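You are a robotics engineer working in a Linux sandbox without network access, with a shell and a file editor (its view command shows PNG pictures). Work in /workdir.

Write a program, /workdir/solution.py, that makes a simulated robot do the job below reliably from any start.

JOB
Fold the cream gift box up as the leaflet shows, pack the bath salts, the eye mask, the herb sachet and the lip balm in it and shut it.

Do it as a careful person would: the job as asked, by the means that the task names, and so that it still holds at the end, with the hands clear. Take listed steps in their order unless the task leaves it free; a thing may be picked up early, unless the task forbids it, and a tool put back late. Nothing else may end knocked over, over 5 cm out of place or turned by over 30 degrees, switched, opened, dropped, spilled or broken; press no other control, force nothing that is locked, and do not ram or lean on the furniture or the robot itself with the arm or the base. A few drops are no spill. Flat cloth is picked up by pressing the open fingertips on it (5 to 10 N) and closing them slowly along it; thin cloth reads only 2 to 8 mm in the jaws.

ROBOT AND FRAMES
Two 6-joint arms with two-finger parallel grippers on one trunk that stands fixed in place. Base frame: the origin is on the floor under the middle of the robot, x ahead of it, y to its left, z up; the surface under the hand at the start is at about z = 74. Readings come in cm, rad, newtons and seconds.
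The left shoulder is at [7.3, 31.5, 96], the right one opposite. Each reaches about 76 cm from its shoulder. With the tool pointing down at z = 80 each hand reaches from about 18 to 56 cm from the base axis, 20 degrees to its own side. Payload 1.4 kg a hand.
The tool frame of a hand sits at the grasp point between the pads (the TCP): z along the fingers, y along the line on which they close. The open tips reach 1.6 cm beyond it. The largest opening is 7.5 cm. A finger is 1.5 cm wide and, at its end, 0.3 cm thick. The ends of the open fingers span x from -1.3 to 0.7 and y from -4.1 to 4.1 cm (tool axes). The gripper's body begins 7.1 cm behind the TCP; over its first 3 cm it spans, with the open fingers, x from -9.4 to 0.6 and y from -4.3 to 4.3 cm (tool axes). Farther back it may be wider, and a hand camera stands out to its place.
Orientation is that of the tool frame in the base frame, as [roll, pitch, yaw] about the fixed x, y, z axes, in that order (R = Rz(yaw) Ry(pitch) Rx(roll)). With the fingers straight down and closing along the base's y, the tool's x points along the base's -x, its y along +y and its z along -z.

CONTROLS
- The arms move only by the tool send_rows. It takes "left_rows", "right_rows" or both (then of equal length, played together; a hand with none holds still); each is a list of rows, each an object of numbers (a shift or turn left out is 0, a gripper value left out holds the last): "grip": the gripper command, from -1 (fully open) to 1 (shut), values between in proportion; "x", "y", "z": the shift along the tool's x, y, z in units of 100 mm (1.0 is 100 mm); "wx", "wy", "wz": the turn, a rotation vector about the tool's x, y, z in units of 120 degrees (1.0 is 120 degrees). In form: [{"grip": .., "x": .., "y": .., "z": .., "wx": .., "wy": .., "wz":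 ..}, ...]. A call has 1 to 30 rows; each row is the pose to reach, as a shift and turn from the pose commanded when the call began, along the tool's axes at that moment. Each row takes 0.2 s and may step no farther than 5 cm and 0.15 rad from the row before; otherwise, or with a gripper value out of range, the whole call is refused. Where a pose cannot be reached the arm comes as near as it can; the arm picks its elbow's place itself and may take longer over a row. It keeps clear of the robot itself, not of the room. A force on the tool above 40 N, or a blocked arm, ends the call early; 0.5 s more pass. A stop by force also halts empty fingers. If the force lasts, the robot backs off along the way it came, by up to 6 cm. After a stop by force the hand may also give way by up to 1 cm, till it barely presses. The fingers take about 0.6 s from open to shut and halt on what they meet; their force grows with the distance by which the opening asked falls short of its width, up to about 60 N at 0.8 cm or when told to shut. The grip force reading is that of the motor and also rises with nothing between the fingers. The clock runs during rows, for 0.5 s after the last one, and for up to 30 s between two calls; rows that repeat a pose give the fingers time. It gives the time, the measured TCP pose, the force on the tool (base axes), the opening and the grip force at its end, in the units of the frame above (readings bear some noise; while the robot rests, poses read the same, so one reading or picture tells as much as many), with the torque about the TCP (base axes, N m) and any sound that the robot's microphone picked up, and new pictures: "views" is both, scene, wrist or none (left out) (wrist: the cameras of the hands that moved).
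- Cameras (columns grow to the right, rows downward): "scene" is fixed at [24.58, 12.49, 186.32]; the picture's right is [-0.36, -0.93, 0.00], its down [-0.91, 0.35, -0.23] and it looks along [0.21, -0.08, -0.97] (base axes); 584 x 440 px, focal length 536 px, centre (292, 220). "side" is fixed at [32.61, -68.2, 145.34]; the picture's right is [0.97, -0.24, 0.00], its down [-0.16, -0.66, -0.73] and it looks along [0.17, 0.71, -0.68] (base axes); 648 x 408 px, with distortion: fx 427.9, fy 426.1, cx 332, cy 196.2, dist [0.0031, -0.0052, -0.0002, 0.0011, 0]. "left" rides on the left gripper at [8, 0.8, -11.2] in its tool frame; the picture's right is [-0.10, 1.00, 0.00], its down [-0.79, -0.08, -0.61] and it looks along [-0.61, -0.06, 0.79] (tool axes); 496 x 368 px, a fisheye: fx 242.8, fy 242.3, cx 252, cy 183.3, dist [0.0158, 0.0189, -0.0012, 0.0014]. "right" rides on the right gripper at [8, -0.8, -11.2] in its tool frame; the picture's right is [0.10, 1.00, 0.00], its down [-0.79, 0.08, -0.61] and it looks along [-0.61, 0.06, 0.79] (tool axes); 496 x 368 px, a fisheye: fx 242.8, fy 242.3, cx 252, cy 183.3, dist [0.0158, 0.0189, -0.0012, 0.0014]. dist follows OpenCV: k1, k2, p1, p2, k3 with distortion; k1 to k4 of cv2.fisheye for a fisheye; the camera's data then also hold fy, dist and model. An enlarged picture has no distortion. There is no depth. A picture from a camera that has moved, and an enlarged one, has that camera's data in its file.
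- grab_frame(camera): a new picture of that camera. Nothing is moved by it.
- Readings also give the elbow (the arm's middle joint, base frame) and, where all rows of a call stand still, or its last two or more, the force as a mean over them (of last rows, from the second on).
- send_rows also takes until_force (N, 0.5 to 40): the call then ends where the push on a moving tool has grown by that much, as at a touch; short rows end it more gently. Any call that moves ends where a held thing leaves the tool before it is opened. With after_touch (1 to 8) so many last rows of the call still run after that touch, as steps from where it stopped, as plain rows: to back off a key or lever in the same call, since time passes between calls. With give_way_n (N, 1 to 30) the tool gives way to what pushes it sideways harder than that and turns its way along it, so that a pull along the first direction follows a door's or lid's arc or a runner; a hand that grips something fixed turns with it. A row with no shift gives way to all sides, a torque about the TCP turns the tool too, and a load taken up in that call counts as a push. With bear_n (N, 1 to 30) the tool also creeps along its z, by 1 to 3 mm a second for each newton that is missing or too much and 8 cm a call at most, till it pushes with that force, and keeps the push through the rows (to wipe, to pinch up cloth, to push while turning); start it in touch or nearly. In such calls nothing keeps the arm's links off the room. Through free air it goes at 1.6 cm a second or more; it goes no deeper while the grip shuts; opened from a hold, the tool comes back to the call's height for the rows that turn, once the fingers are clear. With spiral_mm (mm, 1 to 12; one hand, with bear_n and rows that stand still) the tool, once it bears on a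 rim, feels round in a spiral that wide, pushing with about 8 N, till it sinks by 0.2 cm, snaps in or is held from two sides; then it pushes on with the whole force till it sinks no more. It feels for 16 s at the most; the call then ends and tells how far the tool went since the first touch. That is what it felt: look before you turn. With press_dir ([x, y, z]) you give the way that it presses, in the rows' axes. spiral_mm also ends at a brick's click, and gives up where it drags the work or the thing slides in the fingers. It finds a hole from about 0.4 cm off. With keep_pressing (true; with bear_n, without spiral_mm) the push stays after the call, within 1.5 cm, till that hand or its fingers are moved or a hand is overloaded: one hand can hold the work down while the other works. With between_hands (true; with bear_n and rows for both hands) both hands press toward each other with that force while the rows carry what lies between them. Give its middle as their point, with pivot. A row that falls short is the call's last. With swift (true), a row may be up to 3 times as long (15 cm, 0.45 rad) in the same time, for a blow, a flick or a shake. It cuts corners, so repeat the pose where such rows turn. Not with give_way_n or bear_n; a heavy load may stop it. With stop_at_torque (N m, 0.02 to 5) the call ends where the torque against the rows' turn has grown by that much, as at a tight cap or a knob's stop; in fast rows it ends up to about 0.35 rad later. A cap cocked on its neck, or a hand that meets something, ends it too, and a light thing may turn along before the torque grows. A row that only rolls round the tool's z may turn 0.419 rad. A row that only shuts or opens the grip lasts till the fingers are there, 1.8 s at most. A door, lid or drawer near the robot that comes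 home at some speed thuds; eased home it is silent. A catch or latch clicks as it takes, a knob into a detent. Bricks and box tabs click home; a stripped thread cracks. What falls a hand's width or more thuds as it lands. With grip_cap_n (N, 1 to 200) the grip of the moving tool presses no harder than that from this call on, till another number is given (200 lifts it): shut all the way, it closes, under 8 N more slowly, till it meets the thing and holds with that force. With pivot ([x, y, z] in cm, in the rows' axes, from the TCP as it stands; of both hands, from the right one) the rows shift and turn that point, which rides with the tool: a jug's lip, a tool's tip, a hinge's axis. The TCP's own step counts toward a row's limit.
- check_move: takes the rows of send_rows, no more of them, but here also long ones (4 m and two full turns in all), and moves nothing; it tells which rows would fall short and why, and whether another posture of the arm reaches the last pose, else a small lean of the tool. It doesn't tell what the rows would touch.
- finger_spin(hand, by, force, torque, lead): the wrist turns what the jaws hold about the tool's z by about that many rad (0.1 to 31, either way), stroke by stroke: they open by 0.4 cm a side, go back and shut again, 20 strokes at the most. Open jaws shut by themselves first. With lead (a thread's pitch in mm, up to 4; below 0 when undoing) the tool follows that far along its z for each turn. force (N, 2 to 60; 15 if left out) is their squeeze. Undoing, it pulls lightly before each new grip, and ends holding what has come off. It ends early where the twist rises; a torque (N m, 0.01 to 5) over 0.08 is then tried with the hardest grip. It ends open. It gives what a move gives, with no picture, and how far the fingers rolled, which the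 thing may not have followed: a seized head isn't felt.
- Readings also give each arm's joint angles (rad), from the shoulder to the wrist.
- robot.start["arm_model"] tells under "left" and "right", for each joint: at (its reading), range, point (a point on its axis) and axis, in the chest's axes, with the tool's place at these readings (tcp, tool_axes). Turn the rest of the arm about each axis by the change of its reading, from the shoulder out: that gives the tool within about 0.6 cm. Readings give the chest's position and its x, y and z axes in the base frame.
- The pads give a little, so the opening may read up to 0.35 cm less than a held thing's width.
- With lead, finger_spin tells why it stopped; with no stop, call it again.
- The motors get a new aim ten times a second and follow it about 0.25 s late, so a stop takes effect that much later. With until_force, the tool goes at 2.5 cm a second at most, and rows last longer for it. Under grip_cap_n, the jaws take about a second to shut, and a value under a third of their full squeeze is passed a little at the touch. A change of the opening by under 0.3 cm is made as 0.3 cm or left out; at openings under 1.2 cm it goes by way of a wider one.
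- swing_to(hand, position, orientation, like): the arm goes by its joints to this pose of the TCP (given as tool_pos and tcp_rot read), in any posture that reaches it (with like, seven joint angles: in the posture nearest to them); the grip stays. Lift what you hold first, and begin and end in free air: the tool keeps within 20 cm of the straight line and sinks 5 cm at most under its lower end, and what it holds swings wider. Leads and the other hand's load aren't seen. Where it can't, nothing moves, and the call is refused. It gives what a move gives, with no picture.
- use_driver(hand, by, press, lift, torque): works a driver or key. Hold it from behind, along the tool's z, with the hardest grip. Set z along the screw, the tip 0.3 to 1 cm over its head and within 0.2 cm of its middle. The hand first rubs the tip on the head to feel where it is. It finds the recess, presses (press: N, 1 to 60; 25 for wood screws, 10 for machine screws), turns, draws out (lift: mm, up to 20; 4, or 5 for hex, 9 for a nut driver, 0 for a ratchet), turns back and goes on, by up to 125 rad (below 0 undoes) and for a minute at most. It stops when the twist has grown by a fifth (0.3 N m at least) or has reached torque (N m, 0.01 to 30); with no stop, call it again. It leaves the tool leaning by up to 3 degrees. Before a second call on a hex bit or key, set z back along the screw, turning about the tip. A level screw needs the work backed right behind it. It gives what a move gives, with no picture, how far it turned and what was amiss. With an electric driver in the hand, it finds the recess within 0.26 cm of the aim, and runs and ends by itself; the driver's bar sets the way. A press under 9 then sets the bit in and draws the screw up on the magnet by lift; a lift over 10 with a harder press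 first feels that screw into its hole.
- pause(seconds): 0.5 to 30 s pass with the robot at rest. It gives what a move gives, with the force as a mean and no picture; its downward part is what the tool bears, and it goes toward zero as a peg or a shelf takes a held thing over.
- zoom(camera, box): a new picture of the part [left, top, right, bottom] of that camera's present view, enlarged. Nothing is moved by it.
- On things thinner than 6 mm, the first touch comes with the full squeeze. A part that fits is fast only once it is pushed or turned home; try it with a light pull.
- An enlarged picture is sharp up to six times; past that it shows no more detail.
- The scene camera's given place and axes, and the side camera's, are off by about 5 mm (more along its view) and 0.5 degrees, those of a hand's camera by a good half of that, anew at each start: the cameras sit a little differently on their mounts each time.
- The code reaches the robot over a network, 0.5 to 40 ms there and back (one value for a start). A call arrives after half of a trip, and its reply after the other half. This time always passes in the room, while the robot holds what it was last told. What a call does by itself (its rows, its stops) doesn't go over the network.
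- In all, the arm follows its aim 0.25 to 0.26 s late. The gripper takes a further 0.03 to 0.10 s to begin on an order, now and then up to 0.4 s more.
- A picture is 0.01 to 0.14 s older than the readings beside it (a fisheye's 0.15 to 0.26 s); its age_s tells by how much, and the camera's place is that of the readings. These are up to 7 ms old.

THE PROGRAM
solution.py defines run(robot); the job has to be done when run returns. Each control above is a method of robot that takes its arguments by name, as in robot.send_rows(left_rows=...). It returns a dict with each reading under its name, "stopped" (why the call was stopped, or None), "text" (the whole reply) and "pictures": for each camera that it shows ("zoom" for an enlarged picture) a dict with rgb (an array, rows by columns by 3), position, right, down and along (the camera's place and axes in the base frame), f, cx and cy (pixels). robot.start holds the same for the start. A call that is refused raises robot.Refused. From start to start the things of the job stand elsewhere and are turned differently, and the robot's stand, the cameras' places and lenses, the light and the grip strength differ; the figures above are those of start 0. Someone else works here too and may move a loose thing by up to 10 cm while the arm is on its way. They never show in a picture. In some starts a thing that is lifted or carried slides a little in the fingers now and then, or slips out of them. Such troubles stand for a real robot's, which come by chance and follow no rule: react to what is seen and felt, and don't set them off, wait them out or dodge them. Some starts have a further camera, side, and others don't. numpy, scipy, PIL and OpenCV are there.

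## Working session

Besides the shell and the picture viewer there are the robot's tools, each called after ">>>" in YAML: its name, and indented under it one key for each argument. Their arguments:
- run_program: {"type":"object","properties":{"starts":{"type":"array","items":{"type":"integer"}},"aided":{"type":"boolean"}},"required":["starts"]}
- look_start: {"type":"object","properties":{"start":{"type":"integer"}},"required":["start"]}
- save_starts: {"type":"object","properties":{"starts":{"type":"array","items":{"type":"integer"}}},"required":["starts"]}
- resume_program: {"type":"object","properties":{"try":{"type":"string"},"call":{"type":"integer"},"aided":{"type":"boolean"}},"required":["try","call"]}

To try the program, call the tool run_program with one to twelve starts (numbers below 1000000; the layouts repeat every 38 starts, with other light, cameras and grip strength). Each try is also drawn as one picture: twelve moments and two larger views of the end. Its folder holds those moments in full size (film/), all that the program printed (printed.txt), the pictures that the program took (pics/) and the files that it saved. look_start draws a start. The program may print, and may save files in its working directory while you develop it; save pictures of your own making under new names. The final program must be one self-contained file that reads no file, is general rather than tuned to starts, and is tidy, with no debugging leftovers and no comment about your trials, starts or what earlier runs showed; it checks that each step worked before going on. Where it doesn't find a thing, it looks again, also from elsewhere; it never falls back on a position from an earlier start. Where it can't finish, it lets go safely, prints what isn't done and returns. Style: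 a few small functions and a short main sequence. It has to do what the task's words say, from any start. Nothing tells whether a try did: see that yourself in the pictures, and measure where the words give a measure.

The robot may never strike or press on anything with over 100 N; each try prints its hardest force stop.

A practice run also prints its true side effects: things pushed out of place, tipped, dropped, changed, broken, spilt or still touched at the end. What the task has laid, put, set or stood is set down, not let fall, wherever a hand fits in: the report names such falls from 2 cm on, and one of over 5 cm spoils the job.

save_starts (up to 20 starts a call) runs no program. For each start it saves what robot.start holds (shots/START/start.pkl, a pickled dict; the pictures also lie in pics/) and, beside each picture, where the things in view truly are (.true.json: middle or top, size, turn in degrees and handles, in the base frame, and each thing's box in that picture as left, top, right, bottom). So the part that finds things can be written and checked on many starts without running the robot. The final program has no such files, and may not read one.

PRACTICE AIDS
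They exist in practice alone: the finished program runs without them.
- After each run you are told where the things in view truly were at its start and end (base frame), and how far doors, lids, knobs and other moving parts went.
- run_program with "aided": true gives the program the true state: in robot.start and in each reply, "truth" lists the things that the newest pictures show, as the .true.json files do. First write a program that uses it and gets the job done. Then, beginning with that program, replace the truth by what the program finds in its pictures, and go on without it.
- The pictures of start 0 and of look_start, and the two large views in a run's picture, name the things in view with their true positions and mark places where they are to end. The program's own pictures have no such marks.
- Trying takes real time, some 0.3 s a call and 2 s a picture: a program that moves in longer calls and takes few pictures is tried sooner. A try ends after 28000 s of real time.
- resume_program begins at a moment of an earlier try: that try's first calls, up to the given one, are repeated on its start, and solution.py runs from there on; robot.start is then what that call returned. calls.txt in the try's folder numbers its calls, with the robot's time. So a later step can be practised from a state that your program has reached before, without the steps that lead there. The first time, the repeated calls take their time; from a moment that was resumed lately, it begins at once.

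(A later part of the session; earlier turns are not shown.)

```bash
cd /workdir && ls && wc -l src/*.py tools/*.py && cat src/kin.py src/model.py
```

```text
__pycache__
old
pics
runs
shots
solution.py
src
start0
tools
v
  139 src/arm.py
   58 src/body.py
   27 src/cam.py
   92 src/dev.py
  209 src/est.py
  232 src/fold.py
  147 src/kin.py
    5 src/m1.py
   52 src/model.py
  188 src/plan.py
    8 tools/dry.py
   22 tools/fake.py
   13 tools/layouts.py
   15 tools/lib.py
   14 tools/log.py
   10 tools/mk.py
   15 tools/mont.py
   10 tools/rect.py
   14 tools/t1.py
   68 tools/t2.py
   16 tools/t3.py
   26 tools/t4.py
   14 tools/t5.py
   24 tools/t6.py
 1418 total
from collections import namedtuple
from itertools import product

import numpy as np
import cv2
from scipy.spatial.distance import cdist
from scipy.spatial.transform import Rotation

# ---------------------------------------------------------------- geometry
# Lengths are in cm. A hand's pose is a 4 x 4 matrix: the tool's axes, placed at the fingertips.

UP = np.array([0.0, 0.0, 1.0])


def unit(v):
    v = np.asarray(v, float)
    return v / (np.linalg.norm(v) + 1e-12)


def cross(a, b):
    return np.array([a[1] * b[2] - a[2] * b[1], a[2] * b[0] - a[0] * b[2], a[0] * b[1] - a[1] * b[0]])


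def rotation(vector):
    return cv2.Rodrigues(np.asarray(vector, float))[0]


def rotvec(R):
    return Rotation.from_matrix(R).as_rotvec()


def turn(axis, degrees):
    return rotation(unit(axis) * np.radians(degrees))


def heading(degrees):
    return np.array([np.cos(np.radians(degrees)), np.sin(np.radians(degrees)), 0.0])


def rigid(R, t):
    T = np.eye(4)
    T[:3, :3], T[:3, 3] = R, t
    return T


def nudge(six):
    return rigid(rotation(six[3:]), six[:3])


def inverse(T):
    return rigid(T[:3, :3].T, -T[:3, :3].T @ T[:3, 3])


def carry(T, points):
    return np.asarray(points, float) @ T[:3, :3].T + T[:3, 3]


def shifted(T, by):
    return rigid(T[:3, :3], T[:3, 3] + by)


def between(A, B, part):
    R = A[:3, :3] @ rotation(part * rotvec(A[:3, :3].T @ B[:3, :3]))
    return rigid(R, A[:3, 3] + part * (B[:3, 3] - A[:3, 3]))


def apart(A, B):
    """Distance (cm) and angle (rad) between two poses."""
    return np.linalg.norm(B[:3, 3] - A[:3, 3]), np.linalg.norm(rotvec(A[:3, :3].T @ B[:3, :3]))


def frame(z, x):
    """Tool axes with the fingers along z and the hand camera towards x."""
    z = unit(z)
    x = unit(np.asarray(x, float) - z * np.dot(x, z))
    return np.column_stack([x, cross(z, x), z])


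def lean(towards, tilt, camera):
    """Tool axes pointing down with the camera on one heading, then leant over towards another (degrees)."""
    return turn(cross(UP, heading(towards)), tilt) @ frame(-UP, heading(camera))


# ---------------------------------------------------------------- the arms

SIDE = {"left": 1.0, "right": -1.0}
TIP = 1.6
ARM_BASE = np.array([6.0, -30.0, 96.0])
JOINT_LOW = np.array([-2.583, -1.536, 0.35, -1.536, 0.035, -2.059])
JOINT_HIGH = np.array([3.019, 2.059, 3.054, 1.536, 3.107, 2.059])


def forward(hand, q):
    """The hand's pose at these joint angles, and a point and the axis of each joint. The left arm is a mirror image."""
    mirror = np.array([1.0, -SIDE[hand], 1.0])
    out, n = heading(np.degrees(q[0])), heading(np.degrees(q[0]) + 90)

    def along(pitch):
        return np.sin(pitch) * out + np.cos(pitch) * UP

    shoulder = ARM_BASE + 2.0 * out
    elbow = shoulder + 26.4 * along(q[1])
    fore = elbow + 24.5 * along(q[1] + q[2]) - 6.0 * along(q[1] + q[2] + np.pi / 2)
    u = along(q[1] + q[2] + q[3])
    wrist = fore + 7.4 * u
    z, x0 = np.cos(q[4]) * n + np.sin(q[4]) * u, cross(n, u)
    x = np.cos(q[5]) * x0 + np.sin(q[5]) * cross(z, x0)
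    pose = rigid(frame(z * mirror, x * mirror), (wrist + (16.63 + TIP) * z + 4.4 * x) * mirror)
    points = np.array([ARM_BASE, shoulder, elbow, fore, wrist, wrist]) * mirror
    return pose, points, np.array([UP, n, n, n, x0, z]) * mirror * mirror[1]


def joints_for(hand, pose):
    """Joint angles for a pose; where it is too far away, the elbow's angle falls below its range."""
    mirror = np.array([1.0, -SIDE[hand], 1.0])
    x, z = pose[:3, 0] * mirror, pose[:3, 2] * mirror
    wrist = pose[:3, 3] * mirror - (16.63 + TIP) * z - 4.4 * x - ARM_BASE
    q1 = np.arctan2(wrist[1], wrist[0])
    out, n = heading(np.degrees(q1)), heading(np.degrees(q1) + 90)
    pitch = np.arctan2(z @ out, z[2])
    u = np.sin(pitch) * out + np.cos(pitch) * UP
    r, h = (wrist - 7.4 * u) @ out - 2.0, wrist[2] - 7.4 * u[2]
    a, b = 26.4, np.hypot(24.5, 6.0)
    c = (r * r + h * h - a * a - b * b) / (2 * a * b)
    bend = np.arccos(np.clip(c, -1, 1))
    q2 = np.arctan2(r, h) - np.arctan2(b * np.sin(bend), a + b * np.cos(bend))
    q3 = bend + np.arctan2(6.0, 24.5) - max(0.0, c - 1)
    q4 = (pitch - q2 - q3 + np.pi) % (2 * np.pi) - np.pi
    x0 = cross(n, u)
    return np.array([q1, q2, q3, q4, np.arccos(np.clip(z @ n, -1, 1)), np.arctan2(cross(x0, x) @ z, x0 @ x)])


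def joint_margin(hand, pose):
    """How far (rad) a pose lies inside the joints' ranges; negative where it can't be reached."""
    q = joints_for(hand, pose)
    return float(np.minimum(q - JOINT_LOW, JOINT_HIGH - q).min())


def jacobian(hand, q):
    """Shift (cm) and turn of the fingertips for a radian of each joint."""
    pose, points, axes = forward(hand, q)
    return np.vstack([np.cross(axes, pose[:3, 3] - points).T, axes.T])


def wrench(force, arm=(0, 0, 0)):
    """A force that acts this far from the middle of the fingertips, and its moment."""
    return np.concatenate([force, cross(arm, force)])


# ---------------------------------------------------------------- the box
# Box frame (cm): origin under the middle of the floor, x to its right side, y to the lid, z up.

TABLE = 74.0
CARD = 0.3


def mirrored(half):
    return half + [(-x, y) for x, y in reversed(half)]


def box_panels():
    """name: (parent, a point of the crease, the way out from the crease, outline in the flat blank)"""
    panels = {
        "floor": (None, (0, 0), (0, 0), mirrored([(8.65, -7.91), (8.65, 7.91)])),
        "front": ("floor", (0, -7.91), (0, -1), mirrored([(8.62, -7.91), (8.77, -8.4), (8.77, -12.81)])),
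        "top": ("front", (0, -12.81), (0, -1), mirrored([(8.33, -12.81), (8.33, -13.5)])),
        "inner": ("top", (0, -13.5), (0, -1), mirrored([(8.32, -13.5), (8.03, -18.08), (6.5, -18.08), (6.2, -18.38),
                                                       (3.22, -18.38), (2.95, -18.08)])),
        "back": ("floor", (0, 7.91), (0, 1), mirrored([(8.6, 7.91), (8.6, 12.81)])),
        "lid": ("back", (0, 12.81), (0, 1), mirrored([(8.22, 12.81), (8.22, 27.6)])),
        "flap": ("lid", (0, 27.6), (0, 1), mirrored([(7.68, 27.6), (6.5, 31.62)])),
    }
    for s, tag in ((1, "+"), (-1, "-")):
        for name, parent, at, out, outline in (
            ("side", "floor", (8.65, 0), (1, 0), [(8.65, -7.57), (13.5, -7.57), (13.5, 7.57), (8.65, 7.57)]),
            ("front ear", "side" + tag, (0, -7.57), (0, -1),
             [(8.95, -7.57), (8.95, -13.45), (12.28, -13.45), (13.3, -11.43), (13.3, -7.57)]),
            ("back ear", "side" + tag, (0, 7.57), (0, 1),
             [(8.95, 7.57), (13.28, 7.57), (13.28, 11.2), (12.26, 13.17), (8.95, 13.17)]),
            ("wing", "lid", (8.2, 0), (1, 0), [(8.2, 13.44), (8.95, 13.6), (9.75, 14.12), (10.6, 15.05), (11.4, 16.25),
                                               (12.22, 17.88), (12.22, 25.25), (8.2, 26.86)]),
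        ):
            panels[name + tag] = (parent, (s * at[0], at[1]), (s * out[0], out[1]), [(s * x, y) for x, y in outline])
    return panels


PANELS = box_panels()
SLOTS = [[(s * 2.9, -7.45), (s * 6.55, -7.45), (s * 6.55, -6.96), (s * 2.9, -6.96)] for s in (1, -1)]


def folded(angles):
    """For each panel, the map from the flat blank to the box frame at these crease angles (degrees)."""
    maps = {"floor": np.eye(4)}
    for name, (parent, at, out, _) in PANELS.items():
        if parent:
            R = rotation(np.radians(angles.get(name, 0.0)) * np.array([out[1], -out[0], 0]))
            pivot = np.array([*at, CARD / 2])
            maps[name] = maps[parent] @ rigid(R, pivot - R @ pivot)
    return maps
```

```bash
cd /workdir && cat src/arm.py src/body.py
```

```text
# ---------------------------------------------------------------- moving the soft arms

STIFFNESS = np.array([80.0, 80.0, 80.0, 20.0, 10.0, 10.0]) * 100      # N cm for a radian
FLEX = STIFFNESS / 30000                                              # unread give, as a share of the read one
DRAG_UP = np.array([5.0, 13.0, 12.0, 10.0, 9.0, 7.0]) / 1000          # how far a moving joint trails its aim
DRAG_DOWN = np.array([5.0, 20.0, 12.0, 12.0, 9.0, 7.0]) / 1000
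OPEN = 7.5


class Trouble(Exception):
    pass


class Arm:
    """Moves a hand through true poses, allowing for its joints' offsets, friction and softness."""

    def __init__(self, robot, hand, belief):
        self.robot, self.hand, self.belief = robot, hand, belief
        self.read(robot.start)
        self.rest()

    def read(self, reply):
        R = Rotation.from_euler("xyz", reply[self.hand + "_tcp_rot"]).as_matrix()
        self.read_pose = rigid(R, reply[self.hand + "_tool_pos"] + TIP * R[:, 2])
        self.width, self.force = reply[self.hand + "_width"], np.array(reply[self.hand + "_force"])

    def rest(self):
        """Starts afresh from where the hand is, as the robot does after a stop."""
        self.aim, self.lead, self.push = self.read_pose, np.zeros(6), np.zeros(6)
        self.wanted = self.q

    @property
    def q(self):
        q = joints_for(self.hand, self.read_pose)
        return q - FLEX * (joints_for(self.hand, self.aim) - q - self.lead)

    def true_pose(self, q):
        return forward(self.hand, q + self.belief[self.hand])[0]

    @property
    def pose(self):
        return self.true_pose(self.q)

    @property
    def goal(self):
        return self.true_pose(self.wanted)

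    @property
    def lack(self):
        return self.goal[:3, 3] - self.pose[:3, 3]

    def joints(self, pose):
        return joints_for(self.hand, pose) - self.belief[self.hand]

    def force_for(self, shift):
        """The push (N) that would shift the free fingertips that far."""
        J = jacobian(self.hand, self.wanted)[:3]
        return np.linalg.solve(J * ((1 + FLEX) / STIFFNESS) @ J.T, shift)

    def line(self, *poses, pace=2.5):
        """Joint readings along straight lines through the poses, pace cm a row."""
        path, start = [], self.goal
        for pose in poses:
            far, angle = apart(start, pose)
            n = int(max(far / pace, angle / min(0.11, 0.07 * pace))) + 1
            path += [self.joints(between(start, pose, k / n)) for k in range(1, n + 1)]
            start = pose
        return path

    def script(self, path, push=(0, 0, 0), width=None, hold=0):
        """Aims and openings that play a path while the push on the fingertips (N) goes over to the one given."""
        if np.any((path < JOINT_LOW - 0.03) | (path > JOINT_HIGH + 0.03)):
            raise Trouble(f"the {self.hand} arm can't reach that far")
        aims, pushes = [self.aim], np.linspace(self.push, np.pad(push, (0, 6 - len(push))), len(path) + 1)[1:]
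        for q, force in zip(path, pushes):
            self.lead = np.clip(self.lead + 6 * (q - self.wanted), np.minimum(self.lead, -DRAG_DOWN),
                                np.maximum(self.lead, DRAG_UP))
            self.wanted, self.push = q, force
            q = q + self.lead + force @ jacobian(self.hand, q) * (1 + FLEX) / STIFFNESS
            last, aim = aims[-1], forward(self.hand, np.clip(q, JOINT_LOW + 0.01, JOINT_HIGH - 0.01))[0]
            far, angle = apart(last, aim)
            n = int(max(far / 4.6, angle / 0.145)) + 1
            aims += [between(last, aim, k / n) for k in range(1, n + 1)]
        widths = [None] * len(aims) if width is None else np.linspace(*np.resize(width, 2), len(aims))
        steps = list(zip(aims, widths))[1:]
        return steps + steps[-1:] * hold

    def row(self, aim, width):
        to_tcp = rigid(np.eye(3), -TIP * UP)
        step = inverse(self.aim @ to_tcp) @ aim @ to_tcp
        numbers = [*step[:3, 3] / 10, *np.degrees(rotvec(step[:3, :3])) / 120]
        row = dict(zip(("x", "y", "z", "wx", "wy", "wz"), map(float, numbers)))
        return row if width is None else {**row, "grip": float(1 - 2 * width / OPEN)}

    def follow(self, path, push=(0, 0, 0), width=None, hold=0, **options):
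        play({self: self.script(path, push, width, hold)}, **options)

    def move(self, *poses, pace=2.5, **options):
        self.follow(self.line(*poses, pace=pace), **options)

    def shift(self, by, **options):
        self.move(shifted(self.goal, by), **options)

    def settle(self, within=0.1):
        """In free air: takes up what the hand still lacks of its goal."""
        for _ in range(3):
            if np.linalg.norm(self.lack) < within:
                break
            goal, self.wanted = self.wanted, self.q
            self.lead = np.clip(joints_for(self.hand, self.aim) - self.wanted, -2 * DRAG_DOWN, 2 * DRAG_UP)
            self.follow([goal])

    def grip(self, width, **options):
        self.follow([self.wanted], push=self.push, width=width, **options)

    def press(self, force):
        """Pushes with that force (N) from where the fingertips are."""
        self.wanted, force = self.q, np.pad(force, (0, 6 - len(force)))
        self.lead = np.clip(6 * (force @ jacobian(self.hand, self.wanted)) / STIFFNESS, -DRAG_DOWN, DRAG_UP) * 0.5
        self.follow([self.wanted] * (2 + int(np.linalg.norm(force) / 3)), push=force)


def play(scripts, **options):
    """Sends each arm its script, all at once."""
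    count = max(map(len, scripts.values()))
    for first in range(0, count, 30):
        parts = {arm: (steps + steps[-1:] * count)[first:min(first + 30, count)] for arm, steps in scripts.items()}
        rows = {arm.hand + "_rows": [arm.row(*step) for step in steps] for arm, steps in parts.items()}
        reply = next(iter(scripts)).robot.send_rows(**rows, **options)
        stopped = reply["stopped"] or next((key for key in reply if "out of reach" in key), None)
        for arm, steps in parts.items():
            arm.read(reply)
            arm.aim = steps[-1][0]
            if stopped:
                arm.rest()
        if stopped:
            raise Trouble(f"a move was stopped: {stopped}")


# ---------------------------------------------------------------- keeping clear; bulk is told as balls: x, y, z, radius

def beads(a, b, count):
    return np.linspace(a, b, count).tolist()


FINGER = np.array(beads([0.2, 0.3, -1.6, 0.4], [-1.6, 0.3, -1.6, 0.4], 3)
                  + beads([0.0, 0.5, -3.0, 0.6], [-2.8, 0.5, -3.0, 0.6], 3)
                  + beads([-0.3, 0.9, -4.8, 0.9], [-4.2, 0.9, -4.8, 0.9], 4)
                  + beads([-0.6, 1.2, -7.0, 1.3], [-8.2, 1.2, -7.2, 1.3], 5))
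PALM = np.array([[x, y, -9.8, 1.9] for x in (-1.2, -4.4, -7.6) for y in (-2.7, 0, 2.7)]
                + beads([-4.4, 0, -13.0, 3.5], [-4.4, 0, -16.0, 3.5], 2)
                + beads([0.5, 0, -13.0, 1.2], [5.5, 0, -13.2, 1.2], 3) + [[8.6, 0, -13.6, 2.2]])
LINKS = 6           # how many of an arm's balls make up its forearm
TRUNK = np.array([[8.0, y, 93.0, 6.0] for y in range(-40, 41, 5)])
PANEL_GAPS = np.array([cv2.distanceTransform(1 - mask, cv2.DIST_L2, 5) / 10 for mask in PANEL_MASKS])


def hand_balls(pose, width):
    finger = FINGER + [0, width / 2, 0, 0]
    balls = np.vstack([finger, finger * [1, -1, 1, 1], PALM])
    return np.column_stack([carry(pose, balls[:, :3]), balls[:, 3]])


def arm_balls(hand, q, width):
    """The fingers first, then the rest of the hand, then the links."""
    pose, (_, _, elbow, fore, wrist, _), axes = forward(hand, q)
    links = [[*wrist, 4.0], [*(wrist + 5.0 * SIDE[hand] * axes[4]), 4.0], *beads([*fore, 4.5], [*(elbow + 3 * UP), 6.0], LINKS)]
    return np.vstack([hand_balls(pose, width), links])


def gap_between(a, b):
    return (cdist(a[:, :3], b[:, :3]) - a[:, 3:] - b[:, 3]).min(initial=np.inf)


def gaps_to_panels(balls, poses):
    local = (balls[:, :3] - poses[:, None, :3, 3]) @ poses[:, :3, :3]
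    cell = np.clip((local[..., :2] + 35) * 10, 0, 699).astype(int)
    beside = PANEL_GAPS[np.arange(len(poses))[:, None] % len(PANELS), cell[..., 1], cell[..., 0]]
    return np.hypot(beside, np.maximum(np.abs(local[..., 2] - CARD / 2) - CARD / 2, 0)) - balls[:, 3]


def penalty(gap, least, enough):
    return np.inf if gap < least else max(0.0, (enough - gap) / (enough - least)) ** 2


def cheapest(options, cost):
    """Of (cost so far, option) pairs, the one that is cheapest with its further cost; and that sum."""
    best, lowest = None, np.inf
    for so_far, option in sorted(options, key=lambda pair: pair[0]):
        if so_far >= lowest:
            break
        total = so_far + cost(option)
        if total < lowest:
            best, lowest = option, total
    return best, lowest
```

```bash
cd /workdir && cat src/plan.py src/fold.py
```

```text
# ---------------------------------------------------------------- choosing postures and ways

Step = namedtuple("Step", "pose width angles axes load squeeze", defaults=(np.eye(3), 0.0, 0.0))
Step.__doc__ = """A hand's pose in the box frame, its opening, the creases' angles by then, the pushed panel's axes (along
its crease, out from it, into it), the force that it should take, and one to keep up towards the crease."""

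PIN_FORCE = 27.0
FLOOR = list(product((-5.5, -3, 0, 3, 5.5), (-5, -2.5, 0, 2.5, 5)))
RISE = np.array([0.0, -1.0, 0.3, 0.5, 0.0, 0.0])      # the joints' turns that lift a hand


class Work:
    """The robot and what it knows of its workplace."""

    def __init__(self, robot):
        self.robot, self.belief = robot, Belief()
        self.arms = [Arm(robot, hand, self.belief) for hand in SIDE]
        self.things, self.edge, self.holder = np.zeros((0, 4)), 0.0, None

    def other(self, arm):
        return self.arms[arm is self.arms[0]]

    def panels(self, angles):
        return self.belief.box @ np.array(list(folded({**self.belief.angles, **angles}).values()))

    def turned(self, vector):
        return self.belief.box[:3, :3] @ vector

    def on_table(self, point):
        """How far behind the table's edge a point of the box frame lies."""
        return carry(self.belief.box, point)[0] - self.edge


def bulk(arm):
    return arm_balls(arm.hand, arm.wanted + arm.belief[arm.hand], arm.width)


def awkward(work, hand, q, width, panels, touching=(), others=(), push=None):
    """What speaks against a posture (infinite if it can't be taken), and the room that it takes up."""
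    aim = q if push is None else q + push @ jacobian(hand, q)[:3] / STIFFNESS
    margin = np.min([q - JOINT_LOW, JOINT_HIGH - q, aim - JOINT_LOW + 0.05, JOINT_HIGH - aim + 0.05] / np.array([1, 1, 1.8, 1, 1, 0.8]))
    cost = penalty(margin, 0.04, 0.25)
    if cost == np.inf:
        return cost, None
    balls = arm_balls(hand, q, width)
    gaps = gaps_to_panels(balls, panels)
    gaps[np.resize([name in touching for name in PANELS], len(gaps)), :2 * len(FINGER)] += 1.2
    table = np.hypot(np.maximum(balls[:, 2] - TABLE, 0), np.maximum(work.edge - balls[:, 0], 0)) - balls[:, 3]
    table[:2 * len(FINGER)] += 1.0
    cost += penalty(min(gaps.min(), table.min()), 0.3, 1.3) + penalty(gap_between(balls, work.things), 0.7, 2.5)
    if push is not None:
        balls = np.vstack([arm_balls(hand, aim, width)[:-LINKS], balls])
    gap = min([gap_between(balls[:-LINKS], TRUNK)] + [gap_between(balls, other) for other in others])
    return cost + penalty(gap, 1.0, 3.5), balls


def stroke_cost(work, arm, steps, touching, others=()):
    """The same for a whole stroke, judged by some of its steps."""
    total, room = 0.0, []
    for step in steps:
        cost, balls = awkward(work, arm.hand, joints_for(arm.hand, work.belief.box @ step.pose), step.width,
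                              work.panels(step.angles), touching, others, work.turned(step.axes @ [0, -step.squeeze, step.load]))
        if cost == np.inf:
            return cost, None
        total, room = max(total, cost) + 0.2 * min(total, cost), room + [balls]
    return total, room


def choose_pin(work, arm, spots, steps, others):
    """Where and how a hand best presses the card down, out of the way of a stroke. spots: (cost, (x, y))"""
    panels, side = np.vstack([work.panels(step.angles) for step in steps]), SIDE[arm.hand]
    options = [(cost + (tilt / 50) ** 2 + abs(camera) / 900, (spot, side * way, tilt, side * way + camera))
               for cost, spot in spots if work.on_table([*spot, 0]) > 2
               for way, tilt, camera in product(range(60, 181, 24), (12, 22, 31, 40), (0, -45, 45, -90, 90, 180))]
    if arm is work.holder:
        here = carry(inverse(work.belief.box), arm.goal[:3, 3])[:2]
        options += [(cost - 1.0, "stay") for cost, spot in spots if np.linalg.norm(here - spot) < 1.5]

    def pose(option):
        return arm.goal if option == "stay" else rigid(lean(*option[1:]), carry(work.belief.box, [*option[0], CARD]))

    best, cost = cheapest(options, lambda option: awkward(work, arm.hand, joints_for(arm.hand, pose(option)), 0, panels,
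                                                          (), others, -PIN_FORCE * UP)[0])
    return None if best in (None, "stay") else inverse(work.belief.box) @ pose(best), cost


def share_out(work, options, keys, touching, spots):
    """Which arm works, with which option, and the other one's pin. keys(option) gives telling steps of the work."""
    plans, lowest = [], np.inf
    for arm in work.arms:
        left = list(options)
        for _ in range(3):
            option, cost = cheapest(left, lambda option: stroke_cost(work, arm, keys(option), touching)[0])
            if cost >= lowest:
                break
            steps, left = keys(option), [pair for pair in left if pair[1] != option]
            pin, more = choose_pin(work, work.other(arm), spots, steps, stroke_cost(work, arm, steps, touching)[1])
            plans.append((cost + more, arm, option, pin))
            lowest = min(lowest, cost + max(more, 0))
            if more < 1.5:
                break
    if lowest == np.inf:
        raise Trouble("the hands find no room for it")
    return min(plans, key=lambda plan: plan[0])[1:]


def way(arm, pose, up, arch, down):
    """Joint readings that lead to a pose: straight up, across in an arch, straight down."""
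    first = arm.line(shifted(arm.goal, up * UP), pace=2.0)
    last = [arm.joints(shifted(pose, h * UP)) for h in np.linspace(down, 0, down // 2 + 1)]
    turns = np.abs(last[0] - first[-1]) + 2 * arch * np.abs(RISE)
    part = np.linspace(0, 1, int((turns / [0.075, 0.075, 0.1, 0.1, 0.12, 0.13]).max()) + 2)[1:-1, None]
    return first + list(first[-1] + part * (last[0] - first[-1]) + arch * np.sin(np.pi * part) * RISE) + last


def travel(work, arm, pose, width=None):
    """Takes a hand through free air to a pose."""
    panels, others = work.panels({}), [bulk(work.other(arm))]
    widths = (arm.width, arm.width if width is None else width)
    ends = np.array([arm.goal[:3, 3], pose[:3, 3]])

    def cost(option):
        path, total = way(arm, pose, *option), 0.0
        for q, opening in zip(path, np.linspace(*widths, len(path))):
            at_end = np.linalg.norm(ends - arm.true_pose(q)[:3, 3], axis=1).min() < 2.5
            total += awkward(work, arm.hand, q + work.belief[arm.hand], opening, panels, PANELS if at_end else (), others)[0]
            if total == np.inf:
                break
        return total

    best, _ = cheapest([(4 * arch + 0.1 * (abs(up - 6) + abs(down - 6)), (up, arch, down))
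                        for up, arch, down in product((12, 6, 2, 0), (0.0, 0.15, 0.3, 0.5), (12, 6, 2, 0))], cost)
    if not best:
        raise Trouble(f"the {arm.hand} arm finds no clear way")
    arm.follow(way(arm, pose, *best), width=widths if abs(widths[1] - widths[0]) > 0.3 else None)


def park(work, arm):
    pose = rigid(lean(0, 0, SIDE[arm.hand] * 140), [25, SIDE[arm.hand] * 43, 94])
    if apart(arm.goal, pose)[0] > 3:
        travel(work, arm, pose)


def let_go(work):
    """Takes the hand that presses the card down off it."""
    arm, work.holder = work.holder, None
    if arm:
        arm.follow([arm.wanted] * 4)
        arm.shift(1.5 * UP)


def pin_down(work, arm, pin):
    """Presses the card down with shut fingers; with no pin given, the hand stays on the present one."""
    if pin is None:
        return
    let_go(work)
    park(work, work.other(arm))
    pose = work.belief.box @ pin
    travel(work, arm, shifted(pose, 1.2 * UP), 0)
    arm.move(pose, pace=0.5)
    arm.press(-0.6 * PIN_FORCE * UP)
    arm.follow([arm.wanted] * 3, push=arm.push * np.clip(PIN_FORCE / max(arm.force[2], 1), 1.0, 1.6))
    work.holder = arm


def brace(work, force):
    """The pressing hand also pushes that way (box frame), against what is to come."""
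    arm = work.holder
    arm.follow([arm.wanted] * 2, push=work.turned(force) + arm.push[2] * UP)


def sweep(work, arm, steps, offset=0.0, most=15.0, pace=0.7):
    """Pushes a panel through the steps, adding force for as long as the fingertips lag."""
    extra, width = np.zeros(3), arm.width
    for step in steps:
        axes = work.turned(step.axes)
        for _ in range(2):
            force = extra + [0, -step.squeeze, step.load]
            force /= max(1.0, np.linalg.norm(force) / most)
            arm.move(shifted(work.belief.box @ step.pose, offset), pace=pace, push=axes @ force,
                     width=None if abs(step.width - width) < 0.3 else (width, step.width))
            width, lack = step.width, arm.lack @ axes * [1, not step.squeeze, 1]
            extra = (force - [0, -step.squeeze, step.load] + 0.8 * arm.force_for(axes @ lack) @ axes) * [1, not step.squeeze, 1]
            work.note(arm, step, force)
            if np.linalg.norm(lack) < 0.9:
                break


# ---------------------------------------------------------------- folding by pushing

Flap = namedtuple("Flap", "shares out end spots force first")
FLAPS = {   # how a bend is shared among its creases, the way out, its free end, places along that, the grip on it (N), the first lift
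    "side+": Flap({"side+": 1.0}, np.array([1, 0, 0]), 13.5, (-4, 0, 4), 11.0, 23),
    "side-": Flap({"side-": 1.0}, np.array([-1, 0, 0]), 13.5, (-4, 0, 4), 11.0, 23),
    "front": Flap({"front": 0.62, "top": 0.2, "inner": 0.18}, np.array([0, -1, 0]), 18.08, (0,), 5.0, 36),
    "back": Flap({"back": 0.53, "lid": 0.39, "flap": 0.08}, np.array([0, 1, 0]), 31.62, (-3, 0, 3), 4.0, 36),
}
TAPER = 14.0        # degrees between a finger's back and the tool's axis
OVERBEND = 140      # a little past the most that a crease bends; only so it stays near a right angle
CREEP = 4.0         # seconds for which a bend is held


def stages(*stops, by):
    """Evenly spaced rows of numbers through the stops; the first column changes by at most `by`."""
    rows = [np.array(stops[0], float)]
    for a, b in zip(stops, stops[1:]):
        rows += list(np.linspace(a, b, int(abs(b[0] - a[0]) / by) + 2)[1:])
    return rows


def crease_moment(angle, rest):
    """N cm that a crease takes at an angle, coming from the one at which it rests."""
    return 0.55 * np.clip(angle - rest, 0, 0.36 * angle + 6.4)


def flap_step(flap, option, now, angles, roll, depth, squeeze=0.0):
    """Shut fingers, rolled inward, with their back on a flap's free end and their tips `depth` past it."""
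    spot, camera, pitch = option
    along, last = cross(flap.out, UP), list(flap.shares)[-1]
    panel = folded(angles)[last]
    axes = panel[:3, :3] @ np.column_stack([along, flap.out, UP])
    R = turn(along, roll) @ turn(flap.out, pitch) @ frame(-UP, camera * along)
    down = turn(along, roll + TAPER) @ -UP
    past = down if down @ axes[:, 2] < 0 else -axes[:, 1]
    tip = carry(panel, flap.end * flap.out + spot * along) + depth * past + 0.2 * turn(along, roll) @ flap.out
    return Step(rigid(R, tip), 0.0, angles, axes, crease_moment(angles[last], now[last]) / 4.0, squeeze)


def bend(flap, angles):
    return sum(angles[name] for name in flap.shares)


def bent(flap, now, total):
    """A flap's angles when it is bent on from the present ones to that total."""
    return {name: now[name] + share * (total - bend(flap, now)) for name, share in flap.shares.items()}


def end_height(flap, angles):
    return carry(folded(angles)[list(flap.shares)[-1]], flap.end * flap.out)[2]


def prise_steps(flap, option, now):
    """A flap that lies flat rises by friction on its edge, so long as the finger's back overhangs it."""
    rows = stages((bend(flap, now), 5), (flap.first, flap.first - 9), by=flap.first / 2.9)
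    return [flap_step(flap, option, now, bent(flap, now, a), roll, 0, flap.force) for a, roll in rows + rows[-1:]]


def side_steps(flap, option, now, depth):
    start = bend(flap, now)
    stops = [stop for stop in ((45, depth, 7.0), (70, max(depth, 0.9), 3.0), (90, 1.3, 0.0), (OVERBEND, 1.3, 0.0)) if stop[0] > start + 5]
    steps = [flap_step(flap, option, now, bent(flap, now, a), 0, past, squeeze)
             for a, past, squeeze in stages((start, depth, stops[0][2] * 1.3), *stops, by=17)]
    return steps + [steps[-1]._replace(load=steps[-1].load + 2)]


def roll_steps(flap, option, now, depth):
    """The front wall is pushed up and its inner wall over; the jaws open astride the ridge and shut on both."""
    names = list(flap.shares)
    stops = [(a, 92 * min(a / 140, 1), roll, squeeze) for a, roll, squeeze in ((60, -12, 2.0), (100, -25, 0), (140, -25, 0), (182, -25, 0), (272, 2, 0))
             if a > bend(flap, now) + 15]
    steps = []
    for a, front, roll, squeeze in stages((bend(flap, now), now["front"], stops[0][2] if depth > 1 else 0, 2 * stops[0][3]), *stops, by=19):
        step = flap_step(flap, option, now, dict(zip(names, (front, (a - front) / 2, (a - front) / 2))), roll, np.interp(a, (60, 100), (depth, 1.3)), squeeze)
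        closing = turn(cross(flap.out, UP), roll) @ flap.out
        width = np.interp(a, (130, 165), (0, 4.9)) if a < 181 else max((step.pose[1, 3] + 7.9) / -closing[1], 0.6)
        step = step._replace(pose=shifted(step.pose, closing * width / 2), width=width)
        if a > 181:
            step = step._replace(axes=np.diag([1.0, -1, -1]), load=step.load * np.cos(np.radians(a - 182)) + 2, squeeze=4.0)
        steps.append(step)
    return steps


def lid_steps(flap, option, now, depth):
    stops = (bend(flap, now), 0 if depth < 1 else -10, 3.0), (max(50, bend(flap, now) + 10), -20, 1.5), (105, -25, 0.0)
    return [flap_step(flap, option, now, bent(flap, now, a), roll, depth, squeeze) for a, roll, squeeze in stages(*stops, by=14)]


def flap_options(flap):
    return [((pitch / 25) ** 2 + abs(spot) / 40, (spot, camera, pitch))
            for spot, camera, pitch in product(flap.spots, (1, -1), (0, -12, 12, -24, 24, -33, 33))]


def engage(work, arm, step):
    """Brings the fingertips to a flap's end, by way of the table if they belong on it. Returns how far off they read."""
    start, out = work.belief.box @ step.pose, work.turned(unit(cross(UP, step.axes[:, 0])))
    if not -0.3 < step.pose[2, 3] < 0.3:
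        travel(work, arm, shifted(start, 1.0 * out + 0.3 * UP), 0)
        arm.settle(0.2)
        return 0.0
    travel(work, arm, shifted(start, 1.0 * out + 0.9 * UP), 0)
    arm.move(shifted(start, 0.9 * out - 0.2 * UP), pace=0.3, push=-1.5 * UP)
    start[2, 3] = arm.pose[2, 3]
    arm.move(start, pace=0.25, push=-3 * out - UP)
    arm.follow([arm.wanted] * 4, push=-step.squeeze * out - UP)
    work.note(arm, step, arm.pose[:3, 3] - (work.belief.box @ step.pose)[:3, 3])
    return arm.pose[:3, 3] - (work.belief.box @ step.pose)[:3, 3]


def prise(work, arm, steps):
    sweep(work, arm, steps[1:], engage(work, arm, steps[0]), pace=0.35)
    work.robot.pause(seconds=CREEP)
    arm.shift(2.0 * work.turned(unit(cross(UP, steps[0].axes[:, 0]))), pace=0.5)


def push_over(work, arm, steps):
    """Pushes a flap along the steps, holds it there, and goes back with it till it has sprung back."""
    offset = engage(work, arm, steps[0])
    sweep(work, arm, steps[1:], offset)
    work.robot.pause(seconds=CREEP)
    total = [sum(step.angles.values()) for step in steps]
    back = [step for step, a in zip(steps, total) if a > 0.5 * total[-1] - 15]
    arm.move(*[shifted(work.belief.box @ step.pose, offset) for step in back[::-1]], pace=1.2)
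    arm.shift(1.5 * UP - work.turned(back[0].axes[:, 2]))


def roll_over(work, arm, steps):
    sweep(work, arm, steps[1:], engage(work, arm, steps[0]))
    arm.follow([arm.wanted] * 3, push=work.turned([0, 3, -8]), width=0, hold=3)
    work.note(arm, steps[-1], np.zeros(3))
    arm.follow([arm.wanted] * 3, width=3.0, hold=1)
    arm.shift(4.5 * UP)


def fold_flap(work, name, make_steps, perform, done):
    """Folds a flap up from the table, with the other hand pressing the floor down."""
    flap, flat = FLAPS[name], dict.fromkeys(CREASES, 0.0)

    def keys(option):
        start = flap_step(flap, option, flat, bent(flap, flat, 0), 0, 0)
        return ([start._replace(pose=shifted(start.pose, 1.5 * flap.out + UP))] + prise_steps(flap, option, flat)[::4]
                + make_steps(flap, option, bent(flap, flat, 10), 0.8)[::-3])

    spots = [(np.sum((np.array(spot) - 2 * flap.out[:2]) ** 2) / 60, spot) for spot in FLOOR]
    arm, option, pin = share_out(work, flap_options(flap), keys, flap.shares, spots)
    pin_down(work, work.other(arm), pin)
    brace(work, 0.4 * flap.force * flap.out)
    for attempt in range(6):
        work.look(arm)
        now = work.belief.angles
        if done(now):
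            return
        gap = end_height(flap, now)
        if work.on_table((flap.end - 1) * flap.out + option[0] * cross(flap.out, UP)) < -2:
            gap += 1.5
        if gap < 0.3:
            prise(work, arm, prise_steps(flap, option, now))
        else:
            perform(work, arm, make_steps(flap, option, now, gap if gap < 1.7 else 1.3))
    raise Trouble(f"the {name} doesn't stay up")


# ---------------------------------------------------------------- folding by gripping and turning

def grip_step(name, angles, middle, approach, camera, width=0.0):
    """Jaws on a panel's two faces: they come along `approach` and are centred on a point of the blank."""
    R = frame(approach, camera * cross(UP, approach))
    return Step(folded(angles)[name] @ rigid(R, np.array([*middle, CARD / 2]) + R @ [0.9, 0, 1.3]), width, angles)


def twist_steps(name, now, middle, approach, camera, early, *stops):
    """Open jaws come over the panel, turned `early` degrees ahead of it, shut, and take it through the stops."""
    start = {key: now[key] for key in stops[-1]}
    over = grip_step(name, start, middle, approach, camera, 3.0 + early / 10)
    ahead = grip_step(name, {**start, name: start[name] + early}, middle, approach, camera)
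    pad = rigid(np.eye(3), [-0.9, 0, -1.3])
    over = over._replace(pose=rigid(ahead.pose[:3, :3], (over.pose @ pad)[:3, 3]) @ inverse(pad))
    rows = stages(*[[sum(stop.values()), *stop.values()] for stop in (ahead.angles, *stops)], by=7)
    return ([over._replace(pose=over.pose @ rigid(np.eye(3), -3.8 * UP)), over]
            + [grip_step(name, dict(zip(start, row[1:])), middle, approach, camera) for row in rows])


def twist(work, arm, name, steps):
    """Plays such steps, holds the last, and lets go where the panel is then at rest."""
    poses = [work.belief.box @ step.pose for step in steps]
    travel(work, arm, poses[0], steps[0].width)
    arm.settle(0.2)
    arm.move(poses[1], pace=1.2)
    arm.move(poses[2], pace=0.5, width=(steps[1].width, 0), hold=3)
    work.note(arm, steps[2], np.zeros(3))
    arm.move(*poses[3:], pace=2.0)
    work.note(arm, steps[-1], np.zeros(3))
    work.robot.pause(seconds=CREEP)
    work.note(arm, steps[-1], np.zeros(3))
    rest = max(0.64 * (min(steps[-1].angles[name], 135) - 10) + 4, steps[2].angles[name])
    arm.move(*[pose for pose, step in zip(poses[2:], steps[2:]) if step.angles[name] >= rest][::-1], pace=2.0)
    arm.grip(2.5, hold=1)
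    arm.move(arm.goal @ rigid(np.eye(3), -3.8 * UP), pace=1.5)


def fold_by_twist(work, name, options, make_steps, touching, spots, enough):
    for attempt in range(4):
        now = work.belief.angles
        if now[name] > enough:
            return

        def keys(option):
            steps = make_steps(now, *option)
            return steps[:2] + steps[:1:-max(1, (len(steps) - 3) // 3)]

        arm, option, pin = share_out(work, options, keys, touching, spots)
        pin_down(work, work.other(arm), pin)
        work.look(arm)
        twist(work, arm, name, make_steps(work.belief.angles, *option))
        work.look(arm)
    raise Trouble(f"the {name} doesn't stay in")


def fold_ear(work, name):
    side, (s, e) = PANELS[name][0], np.sign(PANELS[name][3][0])

    def make_steps(now, camera, early, slant, end):
        return twist_steps(name, now, (s * 12.0, e * 11.1), turn(UP, slant) @ [-s, 0, 0], camera, early,
                           {side: 87, name: now[name] + early + 10}, {side: 87, name: end})

    options = [((early / 35) ** 2 + (slant / 20) ** 2 + (OVERBEND + 5 - end) / 8, (camera, early, slant, end)) for camera, early, slant, end
               in product((1, -1), (0, 15, 30, 42), (0, -10, 10, -20, 20), (OVERBEND + 5, OVERBEND - 5, 115))]
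    spots = [(0.0, spot) for spot in [*product((-4, 0, 4), (-4, 4)), (0, 0), *product((-4, 0, 4), (-15.5, 17, 23))]]
    fold_by_twist(work, name, options, make_steps, (name, side), spots, 70)
```

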